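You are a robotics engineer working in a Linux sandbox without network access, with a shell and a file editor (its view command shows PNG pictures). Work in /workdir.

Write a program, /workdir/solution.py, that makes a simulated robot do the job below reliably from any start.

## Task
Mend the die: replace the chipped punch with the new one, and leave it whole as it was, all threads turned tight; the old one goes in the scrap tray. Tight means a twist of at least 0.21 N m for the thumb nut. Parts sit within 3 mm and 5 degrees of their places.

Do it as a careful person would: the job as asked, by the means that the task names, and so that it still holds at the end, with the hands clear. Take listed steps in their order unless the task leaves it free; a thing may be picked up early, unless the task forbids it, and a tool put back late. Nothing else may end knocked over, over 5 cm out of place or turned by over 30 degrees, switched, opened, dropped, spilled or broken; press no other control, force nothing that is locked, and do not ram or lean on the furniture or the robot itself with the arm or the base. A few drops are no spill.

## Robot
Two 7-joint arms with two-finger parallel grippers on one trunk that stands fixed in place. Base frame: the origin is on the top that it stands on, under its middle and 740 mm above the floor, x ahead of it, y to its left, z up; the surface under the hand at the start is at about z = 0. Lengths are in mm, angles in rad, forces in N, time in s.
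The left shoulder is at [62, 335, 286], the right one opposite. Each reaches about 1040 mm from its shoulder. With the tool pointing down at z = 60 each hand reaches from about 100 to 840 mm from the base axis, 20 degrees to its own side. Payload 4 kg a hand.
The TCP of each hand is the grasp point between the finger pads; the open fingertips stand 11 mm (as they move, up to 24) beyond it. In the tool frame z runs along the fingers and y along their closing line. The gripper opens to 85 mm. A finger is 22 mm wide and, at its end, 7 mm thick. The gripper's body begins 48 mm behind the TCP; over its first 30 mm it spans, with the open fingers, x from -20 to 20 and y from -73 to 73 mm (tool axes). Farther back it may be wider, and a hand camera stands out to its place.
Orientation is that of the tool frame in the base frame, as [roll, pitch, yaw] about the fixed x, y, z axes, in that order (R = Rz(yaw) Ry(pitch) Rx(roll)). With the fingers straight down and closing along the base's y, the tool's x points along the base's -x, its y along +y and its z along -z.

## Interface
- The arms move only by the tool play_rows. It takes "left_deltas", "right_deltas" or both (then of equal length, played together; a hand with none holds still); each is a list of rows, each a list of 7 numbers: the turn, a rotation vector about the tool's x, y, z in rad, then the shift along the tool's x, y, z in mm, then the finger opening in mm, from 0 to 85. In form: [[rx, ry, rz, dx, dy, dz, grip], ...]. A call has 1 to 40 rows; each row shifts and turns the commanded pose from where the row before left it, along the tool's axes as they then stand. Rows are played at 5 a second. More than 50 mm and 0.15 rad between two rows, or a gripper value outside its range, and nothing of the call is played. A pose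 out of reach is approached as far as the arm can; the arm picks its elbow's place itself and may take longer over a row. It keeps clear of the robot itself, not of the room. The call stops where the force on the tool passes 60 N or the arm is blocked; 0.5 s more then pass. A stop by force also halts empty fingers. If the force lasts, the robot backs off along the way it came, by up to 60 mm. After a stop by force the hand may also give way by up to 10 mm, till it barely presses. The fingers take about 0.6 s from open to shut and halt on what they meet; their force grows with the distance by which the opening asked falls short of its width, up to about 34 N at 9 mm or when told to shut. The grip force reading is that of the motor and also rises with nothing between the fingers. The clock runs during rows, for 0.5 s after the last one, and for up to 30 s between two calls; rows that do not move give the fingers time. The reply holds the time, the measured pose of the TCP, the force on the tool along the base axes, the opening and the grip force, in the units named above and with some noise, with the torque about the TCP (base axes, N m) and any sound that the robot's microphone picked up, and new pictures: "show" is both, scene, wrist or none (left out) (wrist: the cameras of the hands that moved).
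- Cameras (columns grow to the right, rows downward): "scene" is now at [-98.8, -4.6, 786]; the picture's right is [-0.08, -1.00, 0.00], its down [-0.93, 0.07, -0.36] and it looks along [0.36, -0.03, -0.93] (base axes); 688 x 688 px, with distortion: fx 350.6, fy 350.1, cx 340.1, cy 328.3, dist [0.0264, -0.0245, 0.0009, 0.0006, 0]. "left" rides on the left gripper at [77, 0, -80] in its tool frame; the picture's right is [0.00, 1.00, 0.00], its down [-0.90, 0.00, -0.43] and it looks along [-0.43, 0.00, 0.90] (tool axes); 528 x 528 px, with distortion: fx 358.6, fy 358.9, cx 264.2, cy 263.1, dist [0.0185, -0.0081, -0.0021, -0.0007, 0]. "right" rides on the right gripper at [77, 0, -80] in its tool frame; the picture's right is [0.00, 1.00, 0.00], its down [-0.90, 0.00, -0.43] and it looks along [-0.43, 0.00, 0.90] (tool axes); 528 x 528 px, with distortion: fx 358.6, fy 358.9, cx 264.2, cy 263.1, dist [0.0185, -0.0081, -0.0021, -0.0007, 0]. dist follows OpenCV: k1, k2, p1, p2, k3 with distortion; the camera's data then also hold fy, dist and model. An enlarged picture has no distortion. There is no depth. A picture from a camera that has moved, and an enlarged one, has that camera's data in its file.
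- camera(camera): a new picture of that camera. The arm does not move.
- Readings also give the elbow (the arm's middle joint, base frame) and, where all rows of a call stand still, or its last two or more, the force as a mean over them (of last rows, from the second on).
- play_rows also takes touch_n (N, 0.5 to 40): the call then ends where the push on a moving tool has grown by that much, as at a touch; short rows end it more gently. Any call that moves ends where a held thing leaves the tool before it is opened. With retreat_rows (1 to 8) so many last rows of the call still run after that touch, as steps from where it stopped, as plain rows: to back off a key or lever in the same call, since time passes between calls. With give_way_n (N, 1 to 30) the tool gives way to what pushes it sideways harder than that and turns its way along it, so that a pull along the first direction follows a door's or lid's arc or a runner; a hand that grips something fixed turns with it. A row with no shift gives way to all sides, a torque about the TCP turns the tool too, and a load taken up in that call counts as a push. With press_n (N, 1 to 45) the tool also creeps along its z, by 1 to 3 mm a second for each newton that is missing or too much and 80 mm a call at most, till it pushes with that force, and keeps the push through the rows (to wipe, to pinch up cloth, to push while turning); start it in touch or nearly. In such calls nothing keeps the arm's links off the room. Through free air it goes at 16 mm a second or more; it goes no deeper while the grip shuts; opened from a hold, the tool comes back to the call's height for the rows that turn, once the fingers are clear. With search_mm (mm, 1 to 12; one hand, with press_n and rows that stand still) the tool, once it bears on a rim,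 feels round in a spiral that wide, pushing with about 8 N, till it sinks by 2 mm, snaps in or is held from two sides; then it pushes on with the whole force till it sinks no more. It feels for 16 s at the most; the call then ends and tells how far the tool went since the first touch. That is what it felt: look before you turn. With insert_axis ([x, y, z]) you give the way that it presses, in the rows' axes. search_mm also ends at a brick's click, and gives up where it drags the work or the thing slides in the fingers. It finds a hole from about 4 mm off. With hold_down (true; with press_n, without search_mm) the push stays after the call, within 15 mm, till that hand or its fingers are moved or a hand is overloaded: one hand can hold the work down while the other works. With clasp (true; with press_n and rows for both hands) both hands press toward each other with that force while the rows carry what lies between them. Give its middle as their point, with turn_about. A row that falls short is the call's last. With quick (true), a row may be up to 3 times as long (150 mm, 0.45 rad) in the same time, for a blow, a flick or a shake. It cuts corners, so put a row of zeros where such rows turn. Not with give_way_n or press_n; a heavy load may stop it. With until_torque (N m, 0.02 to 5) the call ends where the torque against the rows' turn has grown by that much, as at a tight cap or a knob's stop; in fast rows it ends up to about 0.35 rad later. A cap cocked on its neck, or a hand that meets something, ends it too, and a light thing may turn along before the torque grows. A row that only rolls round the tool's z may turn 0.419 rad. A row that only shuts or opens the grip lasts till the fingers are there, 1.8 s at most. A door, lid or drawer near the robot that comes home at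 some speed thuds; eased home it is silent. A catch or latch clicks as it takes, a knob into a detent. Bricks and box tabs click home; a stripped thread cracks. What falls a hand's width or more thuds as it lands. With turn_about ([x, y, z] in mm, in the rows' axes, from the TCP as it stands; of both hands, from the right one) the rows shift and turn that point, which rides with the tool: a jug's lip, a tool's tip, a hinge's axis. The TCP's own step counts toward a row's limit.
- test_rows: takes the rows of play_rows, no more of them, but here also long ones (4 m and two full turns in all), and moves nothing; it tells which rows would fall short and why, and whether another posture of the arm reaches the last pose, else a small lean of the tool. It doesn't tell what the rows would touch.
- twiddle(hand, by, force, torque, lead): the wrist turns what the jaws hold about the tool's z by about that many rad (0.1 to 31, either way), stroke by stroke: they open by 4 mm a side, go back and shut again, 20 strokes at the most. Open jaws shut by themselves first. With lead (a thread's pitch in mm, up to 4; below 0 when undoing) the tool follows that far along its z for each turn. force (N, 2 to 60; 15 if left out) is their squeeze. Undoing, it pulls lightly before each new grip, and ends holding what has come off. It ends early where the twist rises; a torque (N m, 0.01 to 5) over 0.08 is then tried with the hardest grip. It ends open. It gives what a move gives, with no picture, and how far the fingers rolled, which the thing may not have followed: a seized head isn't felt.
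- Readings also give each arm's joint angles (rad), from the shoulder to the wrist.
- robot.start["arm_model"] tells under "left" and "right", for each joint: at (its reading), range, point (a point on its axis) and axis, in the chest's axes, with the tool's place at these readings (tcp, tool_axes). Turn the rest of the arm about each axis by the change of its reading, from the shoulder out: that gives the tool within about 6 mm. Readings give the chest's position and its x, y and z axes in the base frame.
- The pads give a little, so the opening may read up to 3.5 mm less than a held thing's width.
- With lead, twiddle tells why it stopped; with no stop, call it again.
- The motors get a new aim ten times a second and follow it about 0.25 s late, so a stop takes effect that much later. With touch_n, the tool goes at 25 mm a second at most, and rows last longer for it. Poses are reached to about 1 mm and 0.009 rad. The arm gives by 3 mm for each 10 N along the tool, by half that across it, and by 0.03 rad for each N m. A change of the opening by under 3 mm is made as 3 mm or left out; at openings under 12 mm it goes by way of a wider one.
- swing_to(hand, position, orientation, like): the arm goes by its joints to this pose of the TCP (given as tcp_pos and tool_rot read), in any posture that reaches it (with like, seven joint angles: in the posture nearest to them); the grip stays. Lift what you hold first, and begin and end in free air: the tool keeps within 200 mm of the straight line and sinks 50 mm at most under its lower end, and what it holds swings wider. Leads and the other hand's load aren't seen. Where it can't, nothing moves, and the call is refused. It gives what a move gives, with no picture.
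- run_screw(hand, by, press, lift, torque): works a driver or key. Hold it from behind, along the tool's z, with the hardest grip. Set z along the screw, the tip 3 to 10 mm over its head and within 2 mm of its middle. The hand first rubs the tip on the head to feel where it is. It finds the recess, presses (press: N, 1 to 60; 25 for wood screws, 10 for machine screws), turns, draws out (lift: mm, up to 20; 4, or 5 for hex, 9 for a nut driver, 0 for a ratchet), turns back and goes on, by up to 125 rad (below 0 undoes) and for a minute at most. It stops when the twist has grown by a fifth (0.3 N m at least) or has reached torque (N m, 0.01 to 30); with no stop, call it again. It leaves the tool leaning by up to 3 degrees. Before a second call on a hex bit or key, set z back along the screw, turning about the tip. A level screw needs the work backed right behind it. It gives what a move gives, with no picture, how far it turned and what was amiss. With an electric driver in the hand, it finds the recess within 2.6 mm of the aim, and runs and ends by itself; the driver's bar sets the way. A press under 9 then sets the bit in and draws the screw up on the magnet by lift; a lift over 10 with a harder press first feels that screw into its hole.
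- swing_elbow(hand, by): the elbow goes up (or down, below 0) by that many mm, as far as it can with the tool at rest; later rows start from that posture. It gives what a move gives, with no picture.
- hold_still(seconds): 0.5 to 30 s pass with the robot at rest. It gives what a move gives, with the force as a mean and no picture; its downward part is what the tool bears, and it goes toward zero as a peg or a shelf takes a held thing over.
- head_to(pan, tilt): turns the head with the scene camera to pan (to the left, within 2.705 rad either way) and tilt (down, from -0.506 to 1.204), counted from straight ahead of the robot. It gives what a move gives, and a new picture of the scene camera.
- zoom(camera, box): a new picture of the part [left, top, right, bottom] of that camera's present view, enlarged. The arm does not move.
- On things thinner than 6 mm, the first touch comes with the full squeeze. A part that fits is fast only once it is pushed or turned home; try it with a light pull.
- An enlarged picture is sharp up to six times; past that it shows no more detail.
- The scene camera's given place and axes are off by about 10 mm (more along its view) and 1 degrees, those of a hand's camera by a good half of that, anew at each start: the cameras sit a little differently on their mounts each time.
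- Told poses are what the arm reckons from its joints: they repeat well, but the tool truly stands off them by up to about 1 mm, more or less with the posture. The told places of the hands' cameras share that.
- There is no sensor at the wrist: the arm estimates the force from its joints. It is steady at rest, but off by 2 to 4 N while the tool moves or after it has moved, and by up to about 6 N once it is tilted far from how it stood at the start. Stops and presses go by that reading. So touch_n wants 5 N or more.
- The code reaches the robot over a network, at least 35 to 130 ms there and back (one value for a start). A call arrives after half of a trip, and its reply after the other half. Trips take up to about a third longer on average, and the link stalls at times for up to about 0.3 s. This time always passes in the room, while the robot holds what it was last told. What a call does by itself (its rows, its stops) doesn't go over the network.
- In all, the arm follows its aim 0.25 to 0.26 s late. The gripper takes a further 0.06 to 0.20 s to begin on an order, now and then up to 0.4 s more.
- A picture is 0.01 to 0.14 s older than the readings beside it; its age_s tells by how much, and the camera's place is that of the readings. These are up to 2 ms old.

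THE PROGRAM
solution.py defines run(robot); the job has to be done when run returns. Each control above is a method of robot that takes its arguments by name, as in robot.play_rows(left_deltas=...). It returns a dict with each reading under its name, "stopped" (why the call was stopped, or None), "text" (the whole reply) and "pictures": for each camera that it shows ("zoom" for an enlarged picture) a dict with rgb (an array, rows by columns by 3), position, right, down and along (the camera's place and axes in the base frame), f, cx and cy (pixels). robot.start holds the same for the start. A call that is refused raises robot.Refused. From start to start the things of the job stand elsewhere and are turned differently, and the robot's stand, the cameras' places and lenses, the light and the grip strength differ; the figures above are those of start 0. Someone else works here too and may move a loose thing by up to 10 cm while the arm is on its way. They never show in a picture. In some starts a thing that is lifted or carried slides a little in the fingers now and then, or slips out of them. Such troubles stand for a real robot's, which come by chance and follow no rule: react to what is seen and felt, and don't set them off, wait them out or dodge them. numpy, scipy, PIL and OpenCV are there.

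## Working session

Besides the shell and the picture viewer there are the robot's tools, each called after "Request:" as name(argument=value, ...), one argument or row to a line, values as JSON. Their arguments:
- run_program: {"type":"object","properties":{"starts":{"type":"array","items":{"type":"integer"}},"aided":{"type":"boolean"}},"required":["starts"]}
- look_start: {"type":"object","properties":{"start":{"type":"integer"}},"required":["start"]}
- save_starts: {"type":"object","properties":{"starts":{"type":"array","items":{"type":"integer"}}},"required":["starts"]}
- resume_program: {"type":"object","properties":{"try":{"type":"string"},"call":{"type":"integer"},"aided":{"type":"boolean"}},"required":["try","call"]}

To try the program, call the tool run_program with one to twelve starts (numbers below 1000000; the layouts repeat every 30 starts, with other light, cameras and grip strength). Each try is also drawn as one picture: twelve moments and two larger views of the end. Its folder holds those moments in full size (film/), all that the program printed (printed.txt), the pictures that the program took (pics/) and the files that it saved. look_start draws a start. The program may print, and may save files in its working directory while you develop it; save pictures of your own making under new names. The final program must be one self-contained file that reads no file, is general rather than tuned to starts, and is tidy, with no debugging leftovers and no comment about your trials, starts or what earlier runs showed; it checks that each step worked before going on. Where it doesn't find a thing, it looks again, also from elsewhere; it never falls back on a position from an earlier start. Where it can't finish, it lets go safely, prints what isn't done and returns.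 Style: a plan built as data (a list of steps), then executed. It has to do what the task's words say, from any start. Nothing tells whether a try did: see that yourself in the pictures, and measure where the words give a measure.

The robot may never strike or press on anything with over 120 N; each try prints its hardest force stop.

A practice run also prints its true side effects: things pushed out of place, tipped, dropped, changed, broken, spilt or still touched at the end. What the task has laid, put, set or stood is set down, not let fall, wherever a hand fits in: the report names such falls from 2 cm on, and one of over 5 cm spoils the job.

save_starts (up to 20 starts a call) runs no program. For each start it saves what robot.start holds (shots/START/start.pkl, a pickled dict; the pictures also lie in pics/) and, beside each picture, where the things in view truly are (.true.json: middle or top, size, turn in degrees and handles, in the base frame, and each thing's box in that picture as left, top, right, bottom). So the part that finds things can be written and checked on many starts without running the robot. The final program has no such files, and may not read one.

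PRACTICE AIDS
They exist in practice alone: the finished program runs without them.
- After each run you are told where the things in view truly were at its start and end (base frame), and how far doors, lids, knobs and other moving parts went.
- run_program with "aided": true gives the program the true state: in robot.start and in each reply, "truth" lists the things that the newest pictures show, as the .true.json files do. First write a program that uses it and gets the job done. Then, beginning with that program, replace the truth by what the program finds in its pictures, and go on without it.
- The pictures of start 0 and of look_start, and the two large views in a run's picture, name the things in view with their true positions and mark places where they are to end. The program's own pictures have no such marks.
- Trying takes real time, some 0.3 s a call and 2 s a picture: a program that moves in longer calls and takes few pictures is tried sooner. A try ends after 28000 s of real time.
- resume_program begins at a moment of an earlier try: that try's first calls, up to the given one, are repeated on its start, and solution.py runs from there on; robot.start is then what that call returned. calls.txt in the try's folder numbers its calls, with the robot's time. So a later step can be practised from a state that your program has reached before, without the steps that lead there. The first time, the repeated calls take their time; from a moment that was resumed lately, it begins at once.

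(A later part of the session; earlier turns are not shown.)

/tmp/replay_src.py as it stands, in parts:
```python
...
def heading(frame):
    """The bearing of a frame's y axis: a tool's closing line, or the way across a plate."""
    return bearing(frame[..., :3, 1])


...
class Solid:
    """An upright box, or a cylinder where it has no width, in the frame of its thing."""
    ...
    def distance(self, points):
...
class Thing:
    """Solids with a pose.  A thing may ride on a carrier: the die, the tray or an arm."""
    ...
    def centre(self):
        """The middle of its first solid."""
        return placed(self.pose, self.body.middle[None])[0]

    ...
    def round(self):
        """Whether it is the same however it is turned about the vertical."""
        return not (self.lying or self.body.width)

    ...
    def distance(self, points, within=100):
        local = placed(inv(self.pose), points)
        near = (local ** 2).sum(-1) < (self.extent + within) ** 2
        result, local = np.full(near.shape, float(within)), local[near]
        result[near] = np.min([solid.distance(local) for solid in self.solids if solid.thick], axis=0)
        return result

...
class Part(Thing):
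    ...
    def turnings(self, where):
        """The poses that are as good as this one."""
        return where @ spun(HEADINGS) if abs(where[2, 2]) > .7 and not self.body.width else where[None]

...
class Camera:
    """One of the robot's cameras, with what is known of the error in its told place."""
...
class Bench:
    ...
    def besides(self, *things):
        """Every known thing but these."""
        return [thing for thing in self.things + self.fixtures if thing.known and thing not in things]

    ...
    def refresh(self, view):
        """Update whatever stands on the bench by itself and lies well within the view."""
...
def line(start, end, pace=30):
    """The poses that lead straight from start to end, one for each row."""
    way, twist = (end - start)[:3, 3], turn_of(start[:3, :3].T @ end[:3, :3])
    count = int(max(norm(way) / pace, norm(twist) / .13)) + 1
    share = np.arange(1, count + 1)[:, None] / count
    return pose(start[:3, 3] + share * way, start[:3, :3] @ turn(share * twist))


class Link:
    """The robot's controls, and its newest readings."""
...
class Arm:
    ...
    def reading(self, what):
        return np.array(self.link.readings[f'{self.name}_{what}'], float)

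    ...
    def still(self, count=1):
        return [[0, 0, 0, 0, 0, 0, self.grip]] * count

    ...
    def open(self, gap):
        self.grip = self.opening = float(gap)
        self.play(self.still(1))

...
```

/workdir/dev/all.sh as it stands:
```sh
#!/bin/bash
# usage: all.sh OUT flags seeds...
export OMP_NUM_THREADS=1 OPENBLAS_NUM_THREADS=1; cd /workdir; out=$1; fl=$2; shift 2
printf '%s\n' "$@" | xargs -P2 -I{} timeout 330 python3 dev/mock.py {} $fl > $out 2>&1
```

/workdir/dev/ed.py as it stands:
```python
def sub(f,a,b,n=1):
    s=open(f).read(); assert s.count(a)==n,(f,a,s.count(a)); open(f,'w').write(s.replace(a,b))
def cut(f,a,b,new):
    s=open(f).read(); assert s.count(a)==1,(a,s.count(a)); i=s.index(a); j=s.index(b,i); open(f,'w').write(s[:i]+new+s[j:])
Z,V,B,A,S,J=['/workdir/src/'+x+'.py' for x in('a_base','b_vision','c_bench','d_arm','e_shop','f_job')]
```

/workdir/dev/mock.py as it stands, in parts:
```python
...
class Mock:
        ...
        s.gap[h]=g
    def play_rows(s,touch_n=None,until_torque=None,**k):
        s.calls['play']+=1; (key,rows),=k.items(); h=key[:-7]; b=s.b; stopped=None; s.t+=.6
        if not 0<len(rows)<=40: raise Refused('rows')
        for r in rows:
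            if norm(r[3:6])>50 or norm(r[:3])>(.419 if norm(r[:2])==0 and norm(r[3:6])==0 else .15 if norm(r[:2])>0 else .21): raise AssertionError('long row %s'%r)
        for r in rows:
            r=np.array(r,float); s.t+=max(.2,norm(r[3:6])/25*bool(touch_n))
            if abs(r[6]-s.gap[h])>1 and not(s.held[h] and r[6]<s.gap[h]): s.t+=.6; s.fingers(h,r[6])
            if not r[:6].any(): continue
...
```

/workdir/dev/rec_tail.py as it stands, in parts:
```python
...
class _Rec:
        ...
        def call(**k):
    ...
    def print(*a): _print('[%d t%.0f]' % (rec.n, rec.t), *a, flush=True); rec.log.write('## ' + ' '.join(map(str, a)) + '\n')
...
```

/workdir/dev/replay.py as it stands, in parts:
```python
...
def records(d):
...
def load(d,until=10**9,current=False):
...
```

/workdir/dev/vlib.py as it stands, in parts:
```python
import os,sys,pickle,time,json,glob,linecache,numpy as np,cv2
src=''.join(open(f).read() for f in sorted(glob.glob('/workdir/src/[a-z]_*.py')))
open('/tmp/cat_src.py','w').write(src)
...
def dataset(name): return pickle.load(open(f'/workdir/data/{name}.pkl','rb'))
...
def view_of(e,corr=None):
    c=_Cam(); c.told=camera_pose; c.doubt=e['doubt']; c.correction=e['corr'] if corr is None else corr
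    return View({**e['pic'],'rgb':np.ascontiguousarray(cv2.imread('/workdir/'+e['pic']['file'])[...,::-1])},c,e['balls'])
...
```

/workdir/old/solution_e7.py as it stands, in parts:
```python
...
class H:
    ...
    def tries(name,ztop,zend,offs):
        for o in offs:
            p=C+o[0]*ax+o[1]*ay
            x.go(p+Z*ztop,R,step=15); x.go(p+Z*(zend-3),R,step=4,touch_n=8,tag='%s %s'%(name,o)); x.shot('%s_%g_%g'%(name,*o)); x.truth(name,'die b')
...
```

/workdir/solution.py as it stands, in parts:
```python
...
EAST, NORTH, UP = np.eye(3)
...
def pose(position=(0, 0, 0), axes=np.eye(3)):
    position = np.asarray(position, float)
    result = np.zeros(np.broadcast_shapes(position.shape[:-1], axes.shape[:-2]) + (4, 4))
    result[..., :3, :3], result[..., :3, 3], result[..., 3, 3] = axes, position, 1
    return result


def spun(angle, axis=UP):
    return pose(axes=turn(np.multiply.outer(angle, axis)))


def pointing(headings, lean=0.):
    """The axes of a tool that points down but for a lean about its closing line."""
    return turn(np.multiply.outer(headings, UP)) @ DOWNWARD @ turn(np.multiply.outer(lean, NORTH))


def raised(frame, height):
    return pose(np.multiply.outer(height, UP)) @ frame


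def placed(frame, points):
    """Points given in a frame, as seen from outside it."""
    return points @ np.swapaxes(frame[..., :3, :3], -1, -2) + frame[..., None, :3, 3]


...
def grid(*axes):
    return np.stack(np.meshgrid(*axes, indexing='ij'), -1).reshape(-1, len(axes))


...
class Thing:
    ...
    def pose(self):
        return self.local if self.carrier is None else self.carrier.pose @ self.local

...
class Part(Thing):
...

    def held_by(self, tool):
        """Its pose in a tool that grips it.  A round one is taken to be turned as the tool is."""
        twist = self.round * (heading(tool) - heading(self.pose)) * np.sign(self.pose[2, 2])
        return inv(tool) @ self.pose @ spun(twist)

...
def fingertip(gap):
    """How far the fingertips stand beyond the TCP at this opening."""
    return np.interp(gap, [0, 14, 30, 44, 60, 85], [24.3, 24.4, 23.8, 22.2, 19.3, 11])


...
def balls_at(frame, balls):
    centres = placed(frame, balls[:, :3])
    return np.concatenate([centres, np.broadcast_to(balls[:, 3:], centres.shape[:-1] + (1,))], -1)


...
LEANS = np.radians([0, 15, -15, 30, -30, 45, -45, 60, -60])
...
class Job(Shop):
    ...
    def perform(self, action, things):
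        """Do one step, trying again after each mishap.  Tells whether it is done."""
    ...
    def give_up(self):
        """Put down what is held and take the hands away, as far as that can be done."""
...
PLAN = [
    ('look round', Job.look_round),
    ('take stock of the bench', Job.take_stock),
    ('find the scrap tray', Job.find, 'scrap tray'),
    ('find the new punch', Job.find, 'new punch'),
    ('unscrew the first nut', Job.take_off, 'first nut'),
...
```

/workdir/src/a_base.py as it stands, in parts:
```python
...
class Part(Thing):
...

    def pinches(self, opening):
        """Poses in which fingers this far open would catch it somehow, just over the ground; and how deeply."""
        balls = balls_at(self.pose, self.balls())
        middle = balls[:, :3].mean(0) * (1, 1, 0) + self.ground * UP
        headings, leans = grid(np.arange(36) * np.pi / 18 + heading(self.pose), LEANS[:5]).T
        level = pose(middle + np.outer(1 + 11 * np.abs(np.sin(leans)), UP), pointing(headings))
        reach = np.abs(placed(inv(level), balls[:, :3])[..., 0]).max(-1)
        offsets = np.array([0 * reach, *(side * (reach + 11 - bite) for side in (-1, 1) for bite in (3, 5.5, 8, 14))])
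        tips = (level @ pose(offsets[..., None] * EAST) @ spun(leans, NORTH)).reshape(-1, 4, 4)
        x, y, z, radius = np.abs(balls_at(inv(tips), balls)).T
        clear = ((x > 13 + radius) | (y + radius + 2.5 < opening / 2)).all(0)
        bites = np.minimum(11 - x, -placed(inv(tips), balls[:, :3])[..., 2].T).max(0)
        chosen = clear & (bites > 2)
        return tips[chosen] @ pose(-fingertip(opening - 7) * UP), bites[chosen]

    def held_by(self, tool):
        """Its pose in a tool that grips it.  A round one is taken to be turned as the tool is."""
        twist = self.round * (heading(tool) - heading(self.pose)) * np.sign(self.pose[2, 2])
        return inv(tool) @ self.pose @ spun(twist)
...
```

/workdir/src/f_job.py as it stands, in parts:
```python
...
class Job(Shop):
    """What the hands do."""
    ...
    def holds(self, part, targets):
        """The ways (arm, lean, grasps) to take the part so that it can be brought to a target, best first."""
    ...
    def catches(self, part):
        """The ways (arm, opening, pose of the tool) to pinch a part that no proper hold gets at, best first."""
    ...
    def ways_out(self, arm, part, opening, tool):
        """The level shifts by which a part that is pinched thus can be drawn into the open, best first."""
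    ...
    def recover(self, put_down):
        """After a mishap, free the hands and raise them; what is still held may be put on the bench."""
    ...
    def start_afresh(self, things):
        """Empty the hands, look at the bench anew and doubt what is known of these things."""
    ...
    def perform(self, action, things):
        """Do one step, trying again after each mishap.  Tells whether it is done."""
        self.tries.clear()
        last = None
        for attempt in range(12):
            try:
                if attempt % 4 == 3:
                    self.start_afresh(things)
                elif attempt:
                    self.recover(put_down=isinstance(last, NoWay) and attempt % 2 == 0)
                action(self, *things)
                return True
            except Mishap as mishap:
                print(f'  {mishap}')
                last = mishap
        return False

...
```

```bash
cd /workdir; cat > dev/restore.py <<'EOF'

# ---- DEV RESTORE
def _restore(robot, st):
    start = dict(st['start']); start['pictures'] = {c: {**p, 'rgb': np.zeros(p['rgb'][0], np.uint8)} for c, p in start['pictures'].items()}
    robot.start = start
    job = Job(robot); b = job.bench
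    for name, (local, carrier, found, doubt) in st['things'].items():
        t = b[name]; t.local, t.found, t.doubt = local, found, doubt
        t.carrier = carrier and next(x for x in job.arms + b.things if x.name == carrier)
    b.top = Thing('mat', (Solid(*st['top'][:2], -400, 400),), st['top'][2]); b.free = st['free']
    b.walls = [Thing('wall', (Solid(600, 3000, -500, 2000, x=300),), w, doubt=15) for w in st['walls']]
    job.head = Camera('scene', start['pictures']['scene'], 25); vars(job.head).update(st['head'])
    job.arms.sort(key=lambda a: st['order'].index(a.name))
    for a in job.arms:
        s = st['arms'][a.name]; a.grip, a.opening, a.resting = s['grip'], s['opening'], s['resting']; a.load = s['load'] and b[s['load']]; vars(a.camera).update(s['cam'])
    return job
EOF
cat > dev/q7.py <<'EOF'
"""q7.py RUN:PART ...: catches of the current code in a saved state"""
exec(open('/workdir/dev/replay.py').read())
exec(open('/workdir/dev/vlib.py').read()); exec(open('/workdir/dev/restore.py').read())
for a in sys.argv[1:]:
    run,nm=a.split(':'); st=pickle.load(open('/workdir/data/state_%s.pk'%run,'rb'))
    class R: pass
    job=_restore(R(),st); rec=records('/workdir/runs/'+run)
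    for x in rec[:st['call']+1]:
        if isinstance(x[2],dict): job.link.readings.update(x[2])
    e=[e for e in dataset(run) if e['n']<=st['call'] and e['pic']['f']<400 and e['cam']!='scene'][-1]; job.bench.refresh(view_of(e))
    p=job.bench[nm]; t0=time.time(); print(a,'holds',len(job.holds(p,p.turnings(p.pose))),[(t.name,int(t.distance(p.centre[None])[0]),t.doubt) for t in job.bench.besides(p) if t.distance(p.centre[None])[0]<99])
    C=job.catches(p); print(len(C),'t %.1f'%(time.time()-t0))
    for arm,op,tool in C[:5]:
        t0=time.time(); w=job.ways_out(arm,p,op,tool)
        print('  ',arm.name,op,tool[:3,3]-p.centre*(1,1,0),'head %.0f'%np.degrees(heading(tool)-heading(p.pose)),'lean %.0f'%np.degrees(np.arccos(-tool[2,2].clip(-1,1))),len(w),w[:1,:2,3],'t %.1f'%(time.time()-t0))
EOF
export OMP_NUM_THREADS=1 OPENBLAS_NUM_THREADS=1; python3 dev/q7.py "025_start230:first nut" "025_start233:new punch" "025_start236:new punch"
```

```text
025_start230:first nut holds 3 [('die', 82, 1), ('leaflet', 20, 2)]
12 t 1.8
   left 37 [-8.41 -7.06 24.8 ] head 40 lean 0 12 [[-71.35 -82.51]] t 1.8
   left 37 [-9.49 -5.48 24.8 ] head 30 lean 0 12 [[-71.35 -82.51]] t 1.7
   left 37 [-6.92 -8.24 24.8 ] head 50 lean 0 14 [[-71.35 -82.51]] t 1.7
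   left 54 [-8.41 -7.06 22.66] head 40 lean 0 11 [[-71.35 -82.51]] t 1.6
   left 54 [-9.49 -5.48 22.66] head 30 lean 0 12 [[-71.35 -82.51]] t 1.6
025_start233:new punch holds 0 [('scrap tray', 80, 1), ('rack', 21, 1), ('mast', 58, 3)]
6 t 0.8
   right 54 [ 5.1  13.86 22.66] head 80 lean 0 9 [[ 60.21 113.36]] t 1.9
   right 54 [ 2.35 14.74 22.66] head -90 lean 0 11 [[ 60.21 113.36]] t 1.7
   right 54 [ 2.35 14.74 22.66] head -90 lean 0 11 [[ 60.21 113.36]] t 1.9
   left 54 [ 4.68 14.85 25.25] head -90 lean 30 9 [[ 20.21 -46.64]] t 1.4
   left 54 [ 4.34 13.96 25.25] head -100 lean 30 11 [[ 60.21 113.36]] t 1.5
025_start236:new punch holds 0 [('die', 12, 1), ('leaflet', 95, 10)]
5 t 0.8
   left 54 [13.02 -5.62 22.66] head 110 lean 0 3 [[45.39 -8.21]] t 1.6
   left 54 [14.55 -3.64 22.66] head 110 lean 0 3 [[45.39 -8.21]] t 1.5
   left 54 [13.95 -6.77 22.66] head 100 lean 0 2 [[ 5.39 31.79]] t 1.6
   right 54 [16.45 -1.19 24.77] head 110 lean 15 0 [] t 2.5
   right 54 [17.97  0.79 24.77] head 110 lean 15 0 [] t 2.6
```

```bash
cd /workdir; cat > /tmp/e1.py <<'EOF'
exec(open('/workdir/dev/ed.py').read())
cut(Z,"    def pinches(self, opening):","    def held_by(self",'''    def pinches(self, opening):
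        """Poses in which fingers this far open would catch it somehow, just over the ground; and by how much."""
        balls = balls_at(self.pose, self.balls())
        middle = balls[:, :3].mean(0)
        cores = balls[:, :3] if self.body.width or self.body.flanks else middle[None]
        headings, leans = grid(np.arange(36) * np.pi / 18 + heading(self.pose), LEANS[:5]).T
        level = raised(pose(middle * (1, 1, 0), pointing(headings)), self.ground + 1 + 11 * np.abs(np.sin(leans)))
        reach = np.abs(placed(inv(level), cores)[..., 0]).max(-1)
        offsets = np.array([0 * reach, *(side * (reach + 11 - bite) for side in (-1, 1) for bite in (3, 5.5, 8, 14))])
        tips = (level @ pose(offsets[..., None] * EAST) @ spun(leans, NORTH)).reshape(-1, 4, 4)
        x, y, _, radius = np.abs(balls_at(inv(tips), balls)).T
        clear = ((x > 13 + radius) | (y + radius + 2.5 < opening / 2)).all(0)
        x, _, z = placed(inv(tips), cores).T
        bites = np.minimum(11 - np.abs(x), 1 - z).max(0)
        chosen = clear & (bites > 2)
        return tips[chosen] @ pose(-fingertip(opening - 7) * UP), bites[chosen]

''')
EOF
python3 /tmp/e1.py; awk 'length>120' src/*.py; export OMP_NUM_THREADS=1 OPENBLAS_NUM_THREADS=1; python3 dev/q7.py "025_start230:first nut" "025_start233:new punch" "025_start236:new punch"
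cat > dev/mkresume.py <<'EOF'
"""mkresume.py RUN STEP: solution.py that goes on from a saved state at that step of the plan"""
import sys,glob,pickle,base64,zlib
run,step=sys.argv[1:3]; st=open('/workdir/data/state_%s.pk'%run,'rb').read()
src=''.join(open(f).read() for f in sorted(glob.glob('/workdir/src/[a-z]_*.py')))+open('/workdir/dev/restore.py').read()
src+='''
import pickle, base64, zlib
_ST = pickle.loads(zlib.decompress(base64.b64decode(%r)))
def run(robot):
    job = _restore(robot, _ST); job.link.call('hold_still', seconds=.5)
    plan = PLAN[[s[0] for s in PLAN].index(%r):]
    job.bench[plan[0][2]].doubt = 3
    for text, action, *names in plan:
        print(text)
        if not job.perform(action, [job.bench[name] for name in names]): job.give_up(); print('NOT DONE'); return
    print('done')
'''%(base64.b64encode(zlib.compress(st)).decode(),step)+open('/workdir/dev/rec_tail.py').read()
open('/workdir/solution.py','w').write(src); print(len(src))
EOF
python3 dev/mkresume.py 025_start236 'put in the new punch'; grep '##' runs/025_start230/log.txt | sed -n '12,16p'
```

```text
025_start230:first nut holds 3 [('die', 82, 1), ('leaflet', 20, 2)]
10 t 1.4
   left 37 [-2.3  -1.93 24.8 ] head 40 lean 0 14 [[-71.35 -82.51]] t 1.4
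   left 37 [-2.3  -1.93 24.8 ] head 40 lean 0 14 [[-71.35 -82.51]] t 1.6
   left 37 [-2.6 -1.5 24.8] head 30 lean 0 13 [[-71.35 -82.51]] t 1.6
   left 54 [-2.3  -1.93 22.66] head 40 lean 0 13 [[-71.35 -82.51]] t 1.7
   left 54 [-2.3  -1.93 22.66] head 40 lean 0 13 [[-71.35 -82.51]] t 1.7
025_start233:new punch holds 0 [('scrap tray', 80, 1), ('rack', 21, 1), ('mast', 58, 3)]
6 t 0.9
   right 54 [ 5.1  13.86 22.66] head 80 lean 0 9 [[ 60.21 113.36]] t 1.9
   right 54 [ 2.35 14.74 22.66] head -90 lean 0 11 [[ 60.21 113.36]] t 1.8
   right 54 [ 2.35 14.74 22.66] head -90 lean 0 11 [[ 60.21 113.36]] t 1.7
   left 54 [ 4.68 14.85 25.25] head -90 lean 30 9 [[ 20.21 -46.64]] t 1.2
   left 54 [ 4.68 14.85 25.25] head 90 lean 30 7 [[ 60.21 -86.64]] t 1.3
025_start236:new punch holds 0 [('die', 12, 1), ('leaflet', 95, 10)]
6 t 0.8
   left 54 [13.02 -5.62 22.66] head 110 lean 0 3 [[45.39 -8.21]] t 1.4
   left 54 [12.11 -8.46 22.66] head 100 lean 0 3 [[45.39 -8.21]] t 1.4
   left 54 [14.55 -3.64 22.66] head 110 lean 0 3 [[45.39 -8.21]] t 1.4
   right 54 [16.45 -1.19 24.77] head 110 lean 15 0 [] t 2.3
   right 54 [16.72  4.61 24.77] head 120 lean 15 0 [] t 2.2
113677
## put back the shank plate
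## screw the first nut on tight
##   the left arm was stopped: stopped in row 5 (left hand): the held thing left the tool; the commanded pose is now the measured one
##   no hold brings the first nut there
##   no hold brings the first nut there
```

Request:
resume_program(
  try="025_start236",
  call=578,
)

```text
start 236: the program ran to its end; ended at 1946 s after 717 calls; force stops 0; side effects: none; picture: runs/026_start236/film.png
truly, at the start (base frame, mm): die base middle [163.0, -246.0, 57.0], turned -44.0 degrees; punch middle [350.0, -353.0, 22.0], turned 49.0 degrees; backing plate middle [163.0, -246.0, 79.0], turned -44.0 degrees; shank plate middle [163.0, -246.0, 106.0], turned -44.0 degrees; thumb nut middle [126.0, -210.0, 105.0], turned -44.0 degrees; thumb nut middle [200.0, -282.0, 105.0], turned -44.0 degrees; scrap tray top [277.0, -462.0, 4.0], turned -39.0 degrees; leaflet middle [334.0, -14.0, 133.0], turned -62.0 degrees; scrap tray middle [277.0, -462.0, 13.0], turned -39.0 degrees
truly, at the end (base frame, mm): die base middle [162.0, -247.0, 57.0], turned -46.0 degrees; die spring middle [125.0, -210.0, 40.0], turned -45.0 degrees; punch plate middle [162.0, -247.0, 65.0], turned -46.0 degrees; punch middle [162.0, -247.0, 62.0], turned 169.0 degrees; backing plate middle [161.0, -247.0, 79.0], turned -45.0 degrees; shank plate middle [161.0, -247.0, 106.0], turned -46.0 degrees; thumb nut middle [125.0, -210.0, 105.0], turned 96.0 degrees; thumb nut middle [198.0, -285.0, 105.0], turned 165.0 degrees; chipped punch middle [279.0, -463.0, 26.0], turned -67.0 degrees; scrap tray top [277.0, -462.0, 4.0], turned -39.0 degrees; leaflet middle [334.0, -14.0, 133.0], turned -62.0 degrees
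[1 t870] put in the new punch
[27 t914]   room had to be made for the new punch
[80 t1012]   the right arm was stopped: stopped in row 5 (right hand): the held thing left the tool; the commanded pose is now the measured one
[118 t1071]   room had to be made for the new punch
[146 t1118]   the new punch cannot be put there as it is held
[197 t1205] put back the backing plate
[231 t1256] put back the shank plate
[261 t1297] screw the first nut on tight
[519 t1644] the first nut holds a twist of 0.58 N m
[519 t1644] screw the second nut on tight
[714 t1938] the second nut holds a twist of 0.49 N m
[714 t1938] take the hands away
[717 t1946] done
```

```bash
cd /workdir; sed -n '1,32p;95,175p' runs/026_start236/log.txt | grep -v test_rows | cut -c1-190 | sed 's/rot \[[^]]*\]//; s/tz [-0-9.]* //; s/ gf [0-9.]*//; s/ R[0-9]* / /; s/play_rows //; s/call<//' | awk '!/swing_to/'
```

```text
1 t870.3 hold_still [run<run<<module><_run_code]   
## put in the new punch
5 t879.4 zoom [view<locate<inspect<bring] left [185, 148, 342, 305]  
6 t879.4 zoom [view<inspect<bring<put_on] left [0, 0, 528, 528]  
9 t881.8 zoom [view<locate<inspect<drag] left [188, 151, 339, 302]  
10 t881.8 zoom [view<inspect<drag<make_room] left [0, 0, 528, 528]  
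11 t885.9 [play<open<hover<drag] l [237.4, -241.9, 187.2]  F [-0.1, -1.2, -1.9] gap 54.7  
15 t893.8 zoom [view<locate<hover<drag] left [160, 145, 325, 310]  
16 t899.2 [play<approach<straddle<drag] l [247.2, -236.8, 49.7]  F [-0.5, 0.1, -0.6] gap 54.7  
17 t899.2 zoom [view<locate<straddle<drag] left [88, 178, 372, 462]  
18 t900.4 [play<follow<move<align] l [247.5, -237.0, 51.8]  F [-0.2, 0.3, -1.6] gap 54.7  
19 t901.4 [play<follow<move<align] l [247.4, -238.0, 50.5]  F [0.4, 0.2, -1.2] gap 54.7  
20 t902.3 [play<follow<move<align] l [247.3, -236.8, 50.4]  F [0.1, -0.6, -0.6] gap 54.7  
21 t903.3 [play<follow<move<align] l [247.2, -237.1, 51.4]  F [-0.2, -0.5, -0.8] gap 54.7  
22 t906.0 [play<feel<straddle<drag] l [247.4, -237.4, 22.6]  F [-1.1, -0.7, 0.2] gap 54.7  
23 t907.7 [play<pinch<drag<make_room] l [248.3, -236.6, 24.4]  F [0.8, 2.7, 4.1] gap 14.4  
24 t908.7 [play<pinch<drag<make_room] l [248.3, -236.6, 24.4]  F [1.0, 2.0, 2.1] gap 14.4  
25 t909.5 [play<approach<drag<make_room] l [248.3, -236.6, 24.4]  F [1.4, 2.8, 1.4] gap 14.4  
26 t913.0 [play<approach<drag<make_room] l [253.0, -165.5, 24.4]  F [-1.1, -2.7, 0.5] gap 14.4  
27 t914.4 [play<open<drag<make_room] l [253.2, -165.2, 23.2]  F [-1.2, -1.0, -1.4] gap 62.9  
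##   room had to be made for the new punch
28 t921.2 [play<feel<recover] l [252.7, -165.4, 176.0]  F [-1.0, -1.1, -1.8] gap 62.9  
29 t922.5 [play<follow<move<travel] l [252.8, -165.9, 209.6]  F [-0.8, -0.1, -2.0] gap 62.9  
92 t1028.8 zoom [view<inspect<verify<find] right [0, 0, 528, 528]  
93 t1031.3 [play<follow<move<travel] r [189.2, -144.9, 210.5]  F [0.3, 0.5, -2.6] gap 26.8  
96 t1033.1 [play<follow<move<travel] r [190.3, -146.3, 186.9]  F [1.8, 0.9, 2.2] gap 26.8  
97 t1033.1 zoom [view<locate<inspect<drag] right [184, 138, 339, 293]  
98 t1033.1 zoom [view<inspect<drag<make_room] right [0, 0, 528, 528]  
99 t1037.4 [play<follow<move<travel] r [190.2, -145.9, 210.3]  F [1.7, -0.9, -0.4] gap 26.8  
104 t1048.4 [play<open<hover<drag] l [289.1, 203.7, 386.1]  F [-1.3, -1.0, -0.1] gap 27.6  
108 t1053.0 zoom [view<locate<hover<drag] left [169, 90, 343, 264]  
109 t1058.7 [play<approach<straddle<drag] l [193.8, -162.5, 55.1]  F [-0.5, -1.7, -1.7] gap 27.6  
110 t1058.7 zoom [view<locate<straddle<drag] left [114, 165, 390, 441]  
111 t1060.0 [play<follow<move<align] l [191.8, -162.3, 55.6]  F [0.2, -1.1, -2.7] gap 27.6  
112 t1061.7 [play<follow<move<align] l [191.9, -162.3, 55.6]  F [0.3, -1.1, -2.6] gap 27.6  
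113 t1064.3 [play<feel<straddle<drag] l [191.7, -161.6, 27.0]  F [-2.2, -1.5, -1.6] gap 27.6  
114 t1065.5 [play<pinch<drag<make_room] l [191.7, -161.6, 27.0]  F [-2.3, -1.5, -1.2] gap 14.1  
115 t1066.4 [play<pinch<drag<make_room] l [191.7, -161.6, 27.0]  F [-2.3, -1.5, -1.2] gap 14.1  
116 t1067.2 [play<approach<drag<make_room] l [191.6, -161.5, 27.5]  F [-2.9, -1.0, -1.8] gap 14.1  
117 t1070.2 [play<approach<drag<make_room] l [246.6, -167.4, 28.3]  F [-2.5, 0.3, -1.3] gap 14.1  
118 t1071.4 [play<open<drag<make_room] l [246.4, -167.4, 28.2]  F [-2.6, 0.3, -1.0] gap 36.5  
##   room had to be made for the new punch
119 t1078.0 [play<feel<recover<start_afresh] l [246.2, -168.1, 175.6]  F [-0.1, 0.3, -2.4] gap 36.5  
123 t1082.0 zoom [view<survey<start_afresh] scene [0, 0, 688, 688]  
126 t1085.8 zoom [view<sweep<searches<find] left [0, 0, 528, 528]  
129 t1088.8 zoom [view<locate<inspect<verify] left [187, 151, 338, 302]  
130 t1088.8 zoom [view<inspect<verify<find] left [0, 0, 528, 528]  
133 t1093.8 [play<open<hover<take] r [62.5, -665.2, 385.8]  F [2.7, 1.7, 0.7] gap 26.8  
137 t1103.2 zoom [view<locate<hover<take] right [183, 292, 344, 453]  
138 t1108.7 [play<approach<straddle<take] r [242.1, -172.4, 54.7]  F [0.5, 0.1, -1.3] gap 26.8  
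139 t1108.7 zoom [view<locate<straddle<take] right [126, 220, 403, 497]  
140 t1109.8 [play<follow<move<align] r [243.3, -172.3, 54.9]  F [-0.7, 0.3, -2.0] gap 26.8  
141 t1112.4 [play<feel<straddle<take] r [243.1, -172.1, 27.6]  F [-0.4, -1.0, 0.5] gap 26.8  
142 t1113.6 [play<pinch<shut<take] r [243.2, -172.1, 27.7]  F [-0.4, -0.9, 0.9] gap 14.1  
143 t1114.5 [play<pinch<shut<take] r [243.1, -172.1, 27.7]  F [-0.4, -0.9, 0.7] gap 14.1  
144 t1116.5 [play<feel<lift<draw] r [243.5, -172.2, 32.8]  F [1.0, -0.3, -0.8] gap 14.1  
145 t1117.9 [play<feel<lift<draw] r [243.7, -171.8, 43.0]  F [2.6, -0.3, -3.6] gap 14.1  
146 t1117.9 zoom [view<check_hold<put<carry] right [108, 193, 424, 509]  
##   the new punch cannot be put there as it is held
147 t1124.1 [play<feel<recover] r [243.3, -172.4, 175.4]  F [-1.2, -1.4, -3.2] gap 14.1  
148 t1124.1 zoom [view<check_hold<put<set_aside] right [109, 192, 426, 509]  
152 t1132.2 zoom [view<look_below<put<set_aside] right [0, 0, 528, 528]  
153 t1132.2 zoom [view<check_hold<lower<put] right [108, 191, 427, 510]  
154 t1138.9 [play<approach<lower<put] r [254.2, -183.0, 61.8]  F [1.2, 1.7, 1.6] gap 14.1  
155 t1138.9 zoom [view<check_hold<lower<put] right [108, 191, 427, 510]  
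156 t1140.0 [play<follow<move<align] r [254.2, -182.8, 62.0]  F [1.4, 1.5, 1.6] gap 14.1  
157 t1142.4 [play<feel<lower<put] r [254.3, -183.1, 50.1]  F [1.2, 2.1, 1.9] gap 14.1 stopped in row 9 (right hand): the force on the too
158 t1143.4 [play<open<put<set_aside] r [254.3, -183.1, 50.0]  F [1.3, 2.0, 1.6] gap 27.6  
159 t1145.2 [play<follow<move<put] r [253.9, -182.7, 95.2]  F [0.8, 2.1, 1.6] gap 27.6  
160 t1145.2 zoom [view<locate<put<set_aside] right [123, 92, 410, 379]  
161 t1148.7 [play<follow<move<travel] r [254.1, -183.3, 169.9]  F [1.3, 2.9, 0.1] gap 27.6  
167 t1160.1 [play<open<hover<take] l [289.3, 203.2, 386.5]  F [-0.9, -0.9, 0.5] gap 27.6  
```

```bash
cd /workdir; sed -i 's/for attempt in range(12):/for attempt in range(20):/' src/f_job.py; sed -i "s/    plan = PLAN\[\[s\[0\] for s in PLAN\].index(%r):\]/    plan = PLAN[[s[0] for s in PLAN].index(%r):][:1]/" dev/mkresume.py; python3 dev/mkresume.py 025_start233 'put in the new punch'
```

```text
113229
```

Request:
resume_program(
  try="025_start233",
  call=495,
)

```text
start 233: the program ran to its end; ended at 925 s after 106 calls; force stops 0; side effects: none; picture: runs/027_start233/film.png
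truly, at the start (base frame, mm): die base middle [107.0, -149.0, 57.0], turned 80.0 degrees; punch plate middle [107.0, -149.0, 65.0], turned 80.0 degrees; punch middle [39.0, 192.0, 22.0], turned -33.0 degrees; backing plate middle [107.0, -149.0, 79.0], turned 80.0 degrees; shank plate middle [107.0, -149.0, 106.0], turned 80.0 degrees; thumb nut middle [98.0, -200.0, 105.0], turned 80.0 degrees; thumb nut middle [116.0, -97.0, 105.0], turned 80.0 degrees; scrap tray top [211.0, 98.0, 4.0], turned 127.0 degrees
truly, at the end (base frame, mm): die base middle [107.0, -149.0, 57.0], turned 80.0 degrees; punch plate middle [107.0, -149.0, 65.0], turned 80.0 degrees; pilot pin middle [103.0, -170.0, 62.0], turned 80.0 degrees; pilot pin middle [111.0, -127.0, 62.0], turned 80.0 degrees; punch middle [107.0, -149.0, 62.0], turned -89.0 degrees; backing plate middle [-20.0, -161.0, 9.0], turned 91.0 degrees; shank plate middle [241.0, -260.0, 18.0], turned 91.0 degrees; thumb nut middle [221.0, -141.0, 8.0], turned 44.0 degrees; thumb nut middle [221.0, -80.0, 8.0], turned -152.0 degrees; chipped punch middle [224.0, 81.0, 26.0], turned 117.0 degrees; scrap tray top [211.0, 98.0, 4.0], turned 127.0 degrees; scrap tray middle [211.0, 98.0, 13.0], turned 127.0 degrees; leaflet middle [-227.0, -167.0, 133.0], turned 70.0 degrees
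[1 t762] put in the new punch
[25 t796]   room had to be made for the new punch
[97 t915]   the new punch is not where it was
[106 t924] done
```

```bash
cd /workdir; sed -n '88,112p' runs/027_start233/log.txt | grep -v test_rows | cut -c1-190 | sed 's/tz [-0-9.]* //; s/ gf [0-9.]*//; s/ R[0-9]* / /; s/play_rows //; s/call<//' | awk '!/swing_to/'; cat dev/pics.py; ls runs/027_start233/pics | tail -8
```

```text
88 t903.3 zoom [view<locate<look_below<put] right [14, 0, 512, 498]  
89 t903.3 zoom [view<check_hold<lower<put] right [93, 191, 423, 521]  
90 t907.5 [play<approach<lower<put] r [110.9, -130.4, 125.7] rot [-3.14, 0.68, 1.4] F [0.0, 2.2, -0.3] gap 13.7  
91 t907.5 zoom [view<check_hold<lower<put] right [93, 190, 424, 521]  
92 t908.6 [play<follow<move<align] r [111.0, -130.0, 125.5] rot [-3.13, 0.67, 1.4] F [0.9, 2.8, -0.5] gap 13.7  
93 t912.4 [play<feel<lower<put] r [110.2, -130.5, 98.9] rot [-3.13, 0.67, 1.4] F [0.0, 2.3, -1.0] gap 13.7 stopped in row 16 (right hand): the force on the too
94 t913.3 [play<open<put<carry] r [110.2, -130.4, 98.9] rot [-3.13, 0.67, 1.4] F [0.0, 1.9, -0.5] gap 27.6  
95 t915.0 [play<follow<move<put] r [110.4, -130.0, 144.3] rot [-3.13, 0.67, 1.39] F [-0.9, 2.4, -0.9] gap 27.6  
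96 t915.0 zoom [view<locate<put<carry] right [118, 73, 407, 362]  
97 t915.0 zoom [view<locate<put<carry] right [0, 0, 528, 528]  
##   the new punch is not where it was
98 t918.0 [play<feel<recover] r [110.7, -130.1, 174.9] rot [-3.13, 0.67, 1.39] F [-0.2, 1.9, -0.4] gap 27.6  
101 t920.4 zoom [view<sweep<searches<find] right [0, 0, 528, 528]  
102 t923.1 [play<follow<move<travel] r [110.3, -137.9, 210.3] rot [-3.14, 0.0, 1.3] F [-1.1, 1.6, 0.4] gap 27.6  
105 t924.4 zoom [view<locate<inspect<verify] right [183, 141, 339, 297]  
106 t924.4 zoom [view<inspect<verify<find] right [0, 0, 528, 528]  
## done
"""pics.py RUN:n,n,n ... -> m.png"""
exec(open('/workdir/dev/replay.py').read())
ims=[]
for a in sys.argv[1:]:
    d,ns=a.split(':'); R=records('/workdir/runs/'+d)
    for n in map(int,ns.split(',')):
        im=cv2.resize(cv2.imread(R[n][2]['pictures']['zoom']['file']),(300,300),interpolation=cv2.INTER_AREA); ims.append(cv2.putText(im,'%s %d'%(d[-3:],n),(4,16),0,.6,(255,255,255),1))
while len(ims)%5: ims.append(0*ims[0])
cv2.imwrite('/workdir/m.png',np.vstack([np.hstack(ims[i:i+5]) for i in range(0,len(ims),5)]))
646_zoom.json
646_zoom.png
650_zoom.json
650_zoom.png
654_zoom.json
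654_zoom.png
655_zoom.json
655_zoom.png
```

```bash
cd /workdir; python3 - <<'EOF'
import glob,cv2,numpy as np
F=sorted(glob.glob('runs/027_start233/pics/*.png'),key=lambda p:int(p.split('/')[-1].split('_')[0]))[-8:-2]
cv2.imwrite('m.png',np.hstack([cv2.resize(cv2.imread(f),(300,300),interpolation=cv2.INTER_AREA) for f in F[1:]]))
EOF
```

```text
(no output)
```

View /workdir/m.png

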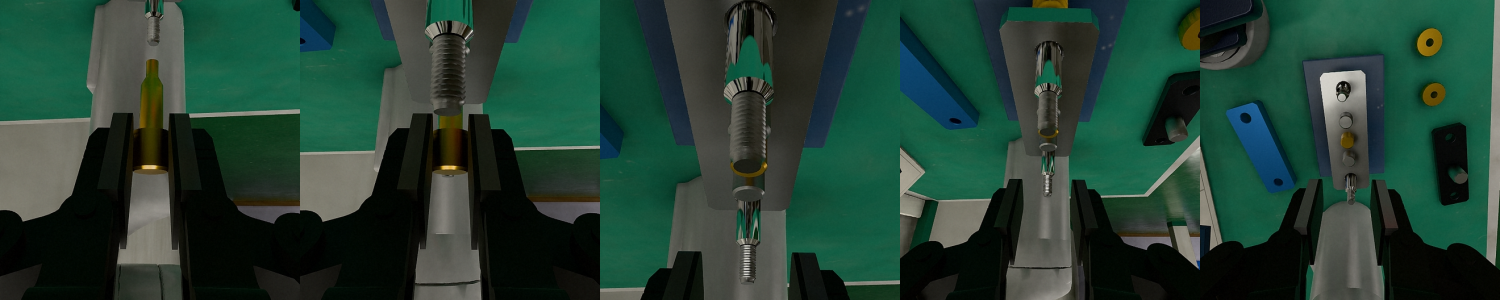

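```bash
cd /workdir; cat > dev/drop_tail.py <<'EOF'


# ---- DEV DROP TEST
import sys as _s
_D = dict(job=None, part=None, left=None, n=0, last=False, rng=None)
_P, _MAX = .62, 8
_init, _lcall, _draw = Job.__init__, Link.call, Job.draw
def _jinit(self, robot):
    _init(self, robot); _D['job'] = self; _D['rng'] = np.random.default_rng(int(robot.start['pictures']['scene']['rgb'].sum()))
def _jdraw(self, arm, part, force):
    ok = _draw(self, arm, part, force); r = _D['rng']
    again = _D['part'] is part and _D['last']
    go = ok and _D['n'] < _MAX and r.random() < (.1 if again else _P * (.5 if part.body.width else 1))
    if ok: _D['last'] = go or again; _D['part'] = part; _D['left'] = r.uniform(.1, 4.5) if go else None
    return ok
def _call(self, control, **k):
    job = _D['job']; arm = job and next((a for a in job.arms if a.load and a.grip == 0), None)
    f = _s._getframe(1); names = []
    while f: names.append(f.f_code.co_name); f = f.f_back
    if not (arm and _D['left'] is not None and 'travel' in names and control in ('play_rows', 'swing_to') and (k.get('hand') == arm.name or arm.name + '_deltas' in k)):
        if arm and 'lower' in names: _D['left'] = None
        return _lcall(self, control, **k)
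    if control == 'play_rows': rows = k[arm.name + '_deltas']
    else: rows = arm.rows(line(arm.pose, pose(k['position'], arm.pose[:3, :3]), 25))
    n = int(_D['left'] / .2)
    if n >= len(rows) or norm(np.array(rows)[:, 3:6].sum(0)) > 260:
        _D['left'] = max(_D['left'] - .2 * len(rows) - .5, 0)
        return _lcall(self, control, **k)
    gap = float(arm.reading('finger_gap')) + 9
    rows = rows[:n] + [r[:6] + [gap] for r in (rows[n:] + arm.still(3))[:3]] + arm.still(2)
    _lcall(self, 'play_rows', **{arm.name + '_deltas': rows})
    reply = dict(_lcall(self, 'hold_still', seconds=1)); _D['left'] = None; _D['n'] += 1
    reply['stopped'] = 'DROP %s at %s' % (arm.load.name, arm.pose[:3, 3].round()); reply['text'] = ''
    return reply
def _perform(self, action, things):
    self.tries.clear(); last, lost = None, 0
    for attempt in range(11):
        try:
            if attempt % 4 == 3: self.start_afresh(things)
            elif attempt: self.recover(put_down=isinstance(last, NoWay) and attempt % 2 == 0)
            action(self, *things)
            return True
        except Mishap as mishap:
            print('  ' + re.sub('^the .* arm was stopped: ', '', str(mishap))[:60]); last = mishap; lost += 'nowhere' in str(mishap)
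            if lost >= 1: break
    return False
Job.__init__, Link.call, Job.draw, Job.perform = _jinit, _call, _jdraw, _perform
Job.screw_down = lambda self, nut: None
def run(robot):
    job = Job(robot)
    for text, action, *names in PLAN:
        if not job.perform(action, [job.bench[name] for name in names]):
            print('NOT DONE', text); job.give_up(); return
    print('done')
EOF
cat dev/mocktail.py; export OMP_NUM_THREADS=1 OPENBLAS_NUM_THREADS=1; time dev/all.sh /tmp/m12.txt -t12 301 302 303 304 305 306; cut -c1-700 /tmp/m12.txt
```

```text
"""mocktail.py tail.py seeds -tN -v"""
import sys
tail=sys.argv.pop(1); s=open('/workdir/dev/mock.py').read(); i=s.index("if __name__=='__main__'")
exec(s[:i]); exec(open(tail).read()); exec(s[i:])
301 ok [] t 1220 real 90 {'zoom': 139, 'swing': 74, 'test': 59, 'play': 448} [(380, 'beside new punch'), (380, 'lands first nut z1.0 at [ 290. -305.]'), (584, 'LOADHIT new punch first nut')] [('the left arm was stopped: the held thing left', 1)]
302 ok [] t 1483 real 93 {'zoom': 170, 'swing': 95, 'test': 58, 'play': 654} [(569, 'beside die'), (569, 'lands backing plate z1.0 at [ -47. -224.]'), (746, 'beside mast'), (746, 'lands shank plate z1.0 at [ -23. -115.]')] [('the left arm was stopped: the held thing left', 2)]
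303 ok [] t 1243 real 91 {'zoom': 145, 'swing': 83, 'test': 68, 'play': 447} [(634, 'beside leaflet'), (634, 'lands backing plate z1.0 at [227. -12.]')] [('the left arm was stopped: the held thing left', 1)]
304 ok [] t 1315 real 91 {'zoom': 145, 'swing': 110, 'test': 66, 'play': 454} [(654, 'beside column'), (654, 'lands backing plate z1.0 at [157. 302.]')] [('the right arm was stopped: the held thing left', 1)]
305 BAD ['shank plate', 'backing plate'] t 808 real 136 {'zoom': 163, 'swing': 129, 'test': 70, 'play': 209} [(467, 'beside die'), (467, 'lands shank plate z1.0 at [132. 150.]'), (550, 'beside mast'), (550, 'lands chipped punch z0.1 at [ 38. -40.]')] [('the right arm was stopped: the held thing left', 2), ('room had to be made for the chipped punch', 1), ('no hold brings the chipped punch there', 18)]
real	8m35.428s
user	13m43.408s
sys	0m2.233s
```

```bash
cd /workdir; cat dev/q4.py; echo; cat dev/dbg.py | head -60; export OMP_NUM_THREADS=1 OPENBLAS_NUM_THREADS=1; (timeout 200 python3 dev/mock.py 306 -t12 -v > /tmp/v306.txt 2>&1 &) ; sleep 1
```

```text
"""q4.py SEED:N -tK : why no hold in the mock"""
import sys
A=sys.argv[1:]; _m=__name__; __name__='x'; exec(open('/workdir/dev/dbg.py').read()); __name__=_m
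tr=int(next((a[2:] for a in A if a.startswith('-t')),0)); seed,n=map(int,A[0].split(':'))
m,job,fr,box=until(seed,n,tr); b=job.bench
p=(fr.get('carry') or fr.get('bring'))['part']
print(p.name,p.pose[:3,3],'z',p.pose[:3,2],'true',m.b[p.name].pose[:3,3],m.b[p.name].pose[:3,2])
print('near',[(t.name,t.distance(p.centre[None])[0].round()) for t in b.besides(p) if t.distance(p.centre[None])[0]<90])
for arm in job.arms:
    obs=job.obstacles(arm,p); names=['bench']+[t.name for t in obs]
    for lean in LEANS:
        g=p.grasps(lean); q,ok=arm.chain.solve(g); out=[]
        c=job.rate_holds(arm,p,g,np.broadcast_to(p.pose,g.shape))
        for i in range(len(g)):
            if not ok[i]: out.append('-'); continue
            gaps=clearances(arm.chain.balls(q[i],hand_on(p)),obs).min(-1)
            out.append('S' if np.isinf(arm.chain.strain(q[i],arm.angles)) else ','.join('%s%.0f'%(names[k][:6],gaps[k]) for k in np.flatnonzero(gaps<0)) if gaps.min()<0 else 'ok%.0f'%c[i])
        print(arm.name,round(np.degrees(lean)),' | '.join(out) if len(out)<4 else dict(Counter(re.sub(r'-?\d+','',o) for o in out)))
sheet([plan_map(job,m,[],600)],1,'/workdir/m%d.png'%seed)

"""exec'd or run: dbg.py SEED[:N] ... -> stops at the Nth mishap, draws"""
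_n=__name__; __name__='x'; exec(open('/workdir/dev/mock.py').read()); __name__=_n
import traceback
class Stop(BaseException): pass
def plan_map(job,m,extra=(),size=500):
    b=job.bench; k=size/1300; im=np.full((size,size,3),255,np.uint8)
    P=lambda p:tuple(np.int32([(650-p[1])*k,(850-p[0])*k]).tolist())
    for c in FLOOR_PLAN[b.free][::3]: cv2.circle(im,P(c),1,(200,240,200),-1)
    for t,col in[(t,(0,0,0)) for t in b.besides()+b.walls+[b.top]]:
        for s in t.solids:
            pts=np.array([[-1,-1,0],[1,-1,0],[1,1,0],[-1,1,0]])*[s.length/2,s.width/2,0] if s.width else circle(9)*s.length/2
            cv2.polylines(im,[np.array([P(p) for p in placed(t.pose,pts+[s.x,s.y,min(s.top,50) if t is b.top else s.top])])],True,col)
    for a in job.arms:
        for x in a.balls(): cv2.circle(im,P(x),int(x[3]*k),(255,0,0) if a.name=='left' else(0,0,255))
    for T in extra: cv2.line(im,P(T[:3,3]),P(T[:3,3]+77*T[:3,0]),(255,0,255),2); cv2.circle(im,P(T[:3,3]),3,(255,0,255),-1)
    return im
def until(seed,n=1,trouble=0):
    m=Mock(seed,trouble); box={'views':[],'n':0}; G=globals()
    I=Job.__init__; V_=Shop.view
    def init(s,r): I(s,r); box['job']=s
    def view(s,*a): v=V_(s,*a); box['views']=box['views'][-3:]+[(v,{t:t.pose.copy() for t in s.bench.besides()})]; return v
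    def pr(*a):
        if a[0].startswith('  '):
            box['n']+=1
            if box['n']>=n: box['exc']=sys.exc_info(); raise Stop
        else: box['step']=a[0]
    T_=Arm.travel
    def travel(s,g,o,e):
        try: return T_(s,g,o,e)
        except NoWay: box['noway']=(s,g,o,m.t); raise
    Arm.travel=travel; Job.__init__=init; Shop.view=view; G['print']=pr
    try: run(m)
    except Stop: pass
    finally: Arm.travel=T_; Job.__init__=I; Shop.view=V_; del G['print']
    fr={}; tb=box['exc'][2] if 'exc' in box else None
    while tb: fr[tb.tb_frame.f_code.co_name]=tb.tb_frame.f_locals; tb=tb.tb_next
    print(seed,'t%.0f'%m.t,box['step'],'|',box.get('exc',[0,0])[1],'|','>'.join(fr),m.log)
    return m,box['job'],fr,box
def why(arm,goals,obs,ends=None,n=2):
    c=arm.chain; start=arm.pose; car=arm.carried(); least=arm.leeway(car,obs); names=['bench']+[t.name for t in obs]
    print(' ',arm.name,'q',arm.angles,'at',start[:3,3],'ngoals',len(goals),'load',arm.load and arm.load.name)
    for goal in goals[:n]:
        print('  goal',goal[:3,3],'lean %.2f'%np.arccos(-goal[2,2].clip(-1,1)),'q',c.solve(goal)[0]); out_=[]
        for level in sorted({max(l,min(start[2,3],goal[2,3])) for l in LEVELS}):
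            out,over=(raised(e,max(level-e[2,3],0)) for e in(start,goal)); up,down=line(start,out,20),np.concatenate([[over],line(over,goal,20)])
            rise,fall=c.trail(arm.angles,up),c.trail(c.solve(over)[0],down)
            if len(rise)<len(up) or len(fall)<len(down): out_.append('%d short'%level); continue
            hops=c.hops(rise[-1],fall[0],0); r=[]
            for nm,P in(('rise',rise),('swing',np.vstack(np.linspace(hops[:-1],hops[1:],16,axis=1))),('fall',fall)):
                g=clearances(c.balls(P,car),obs).min(-1)-least
                if np.isinf(c.strain(P,arm.angles)).any(): r.append(nm+':strain')
                if g.min()<=0: r.append('%s:%s%.0f'%(nm,names[g.min(0).argmin()],g.min()))
            out_.append('%d %s'%(level,','.join(r) or 'OK'))
        print('    ',' | '.join(out_))
if __name__=='__main__':
    ims=[]; tr=int(next((a[2:] for a in sys.argv if a.startswith('-t')),0))
    for a in sys.argv[1:]:
        if a[0]=='-': continue
        m,job,fr,box=until(*(list(map(int,a.split(':')))+[1])[:2],tr)
        T=box.get('noway')
```

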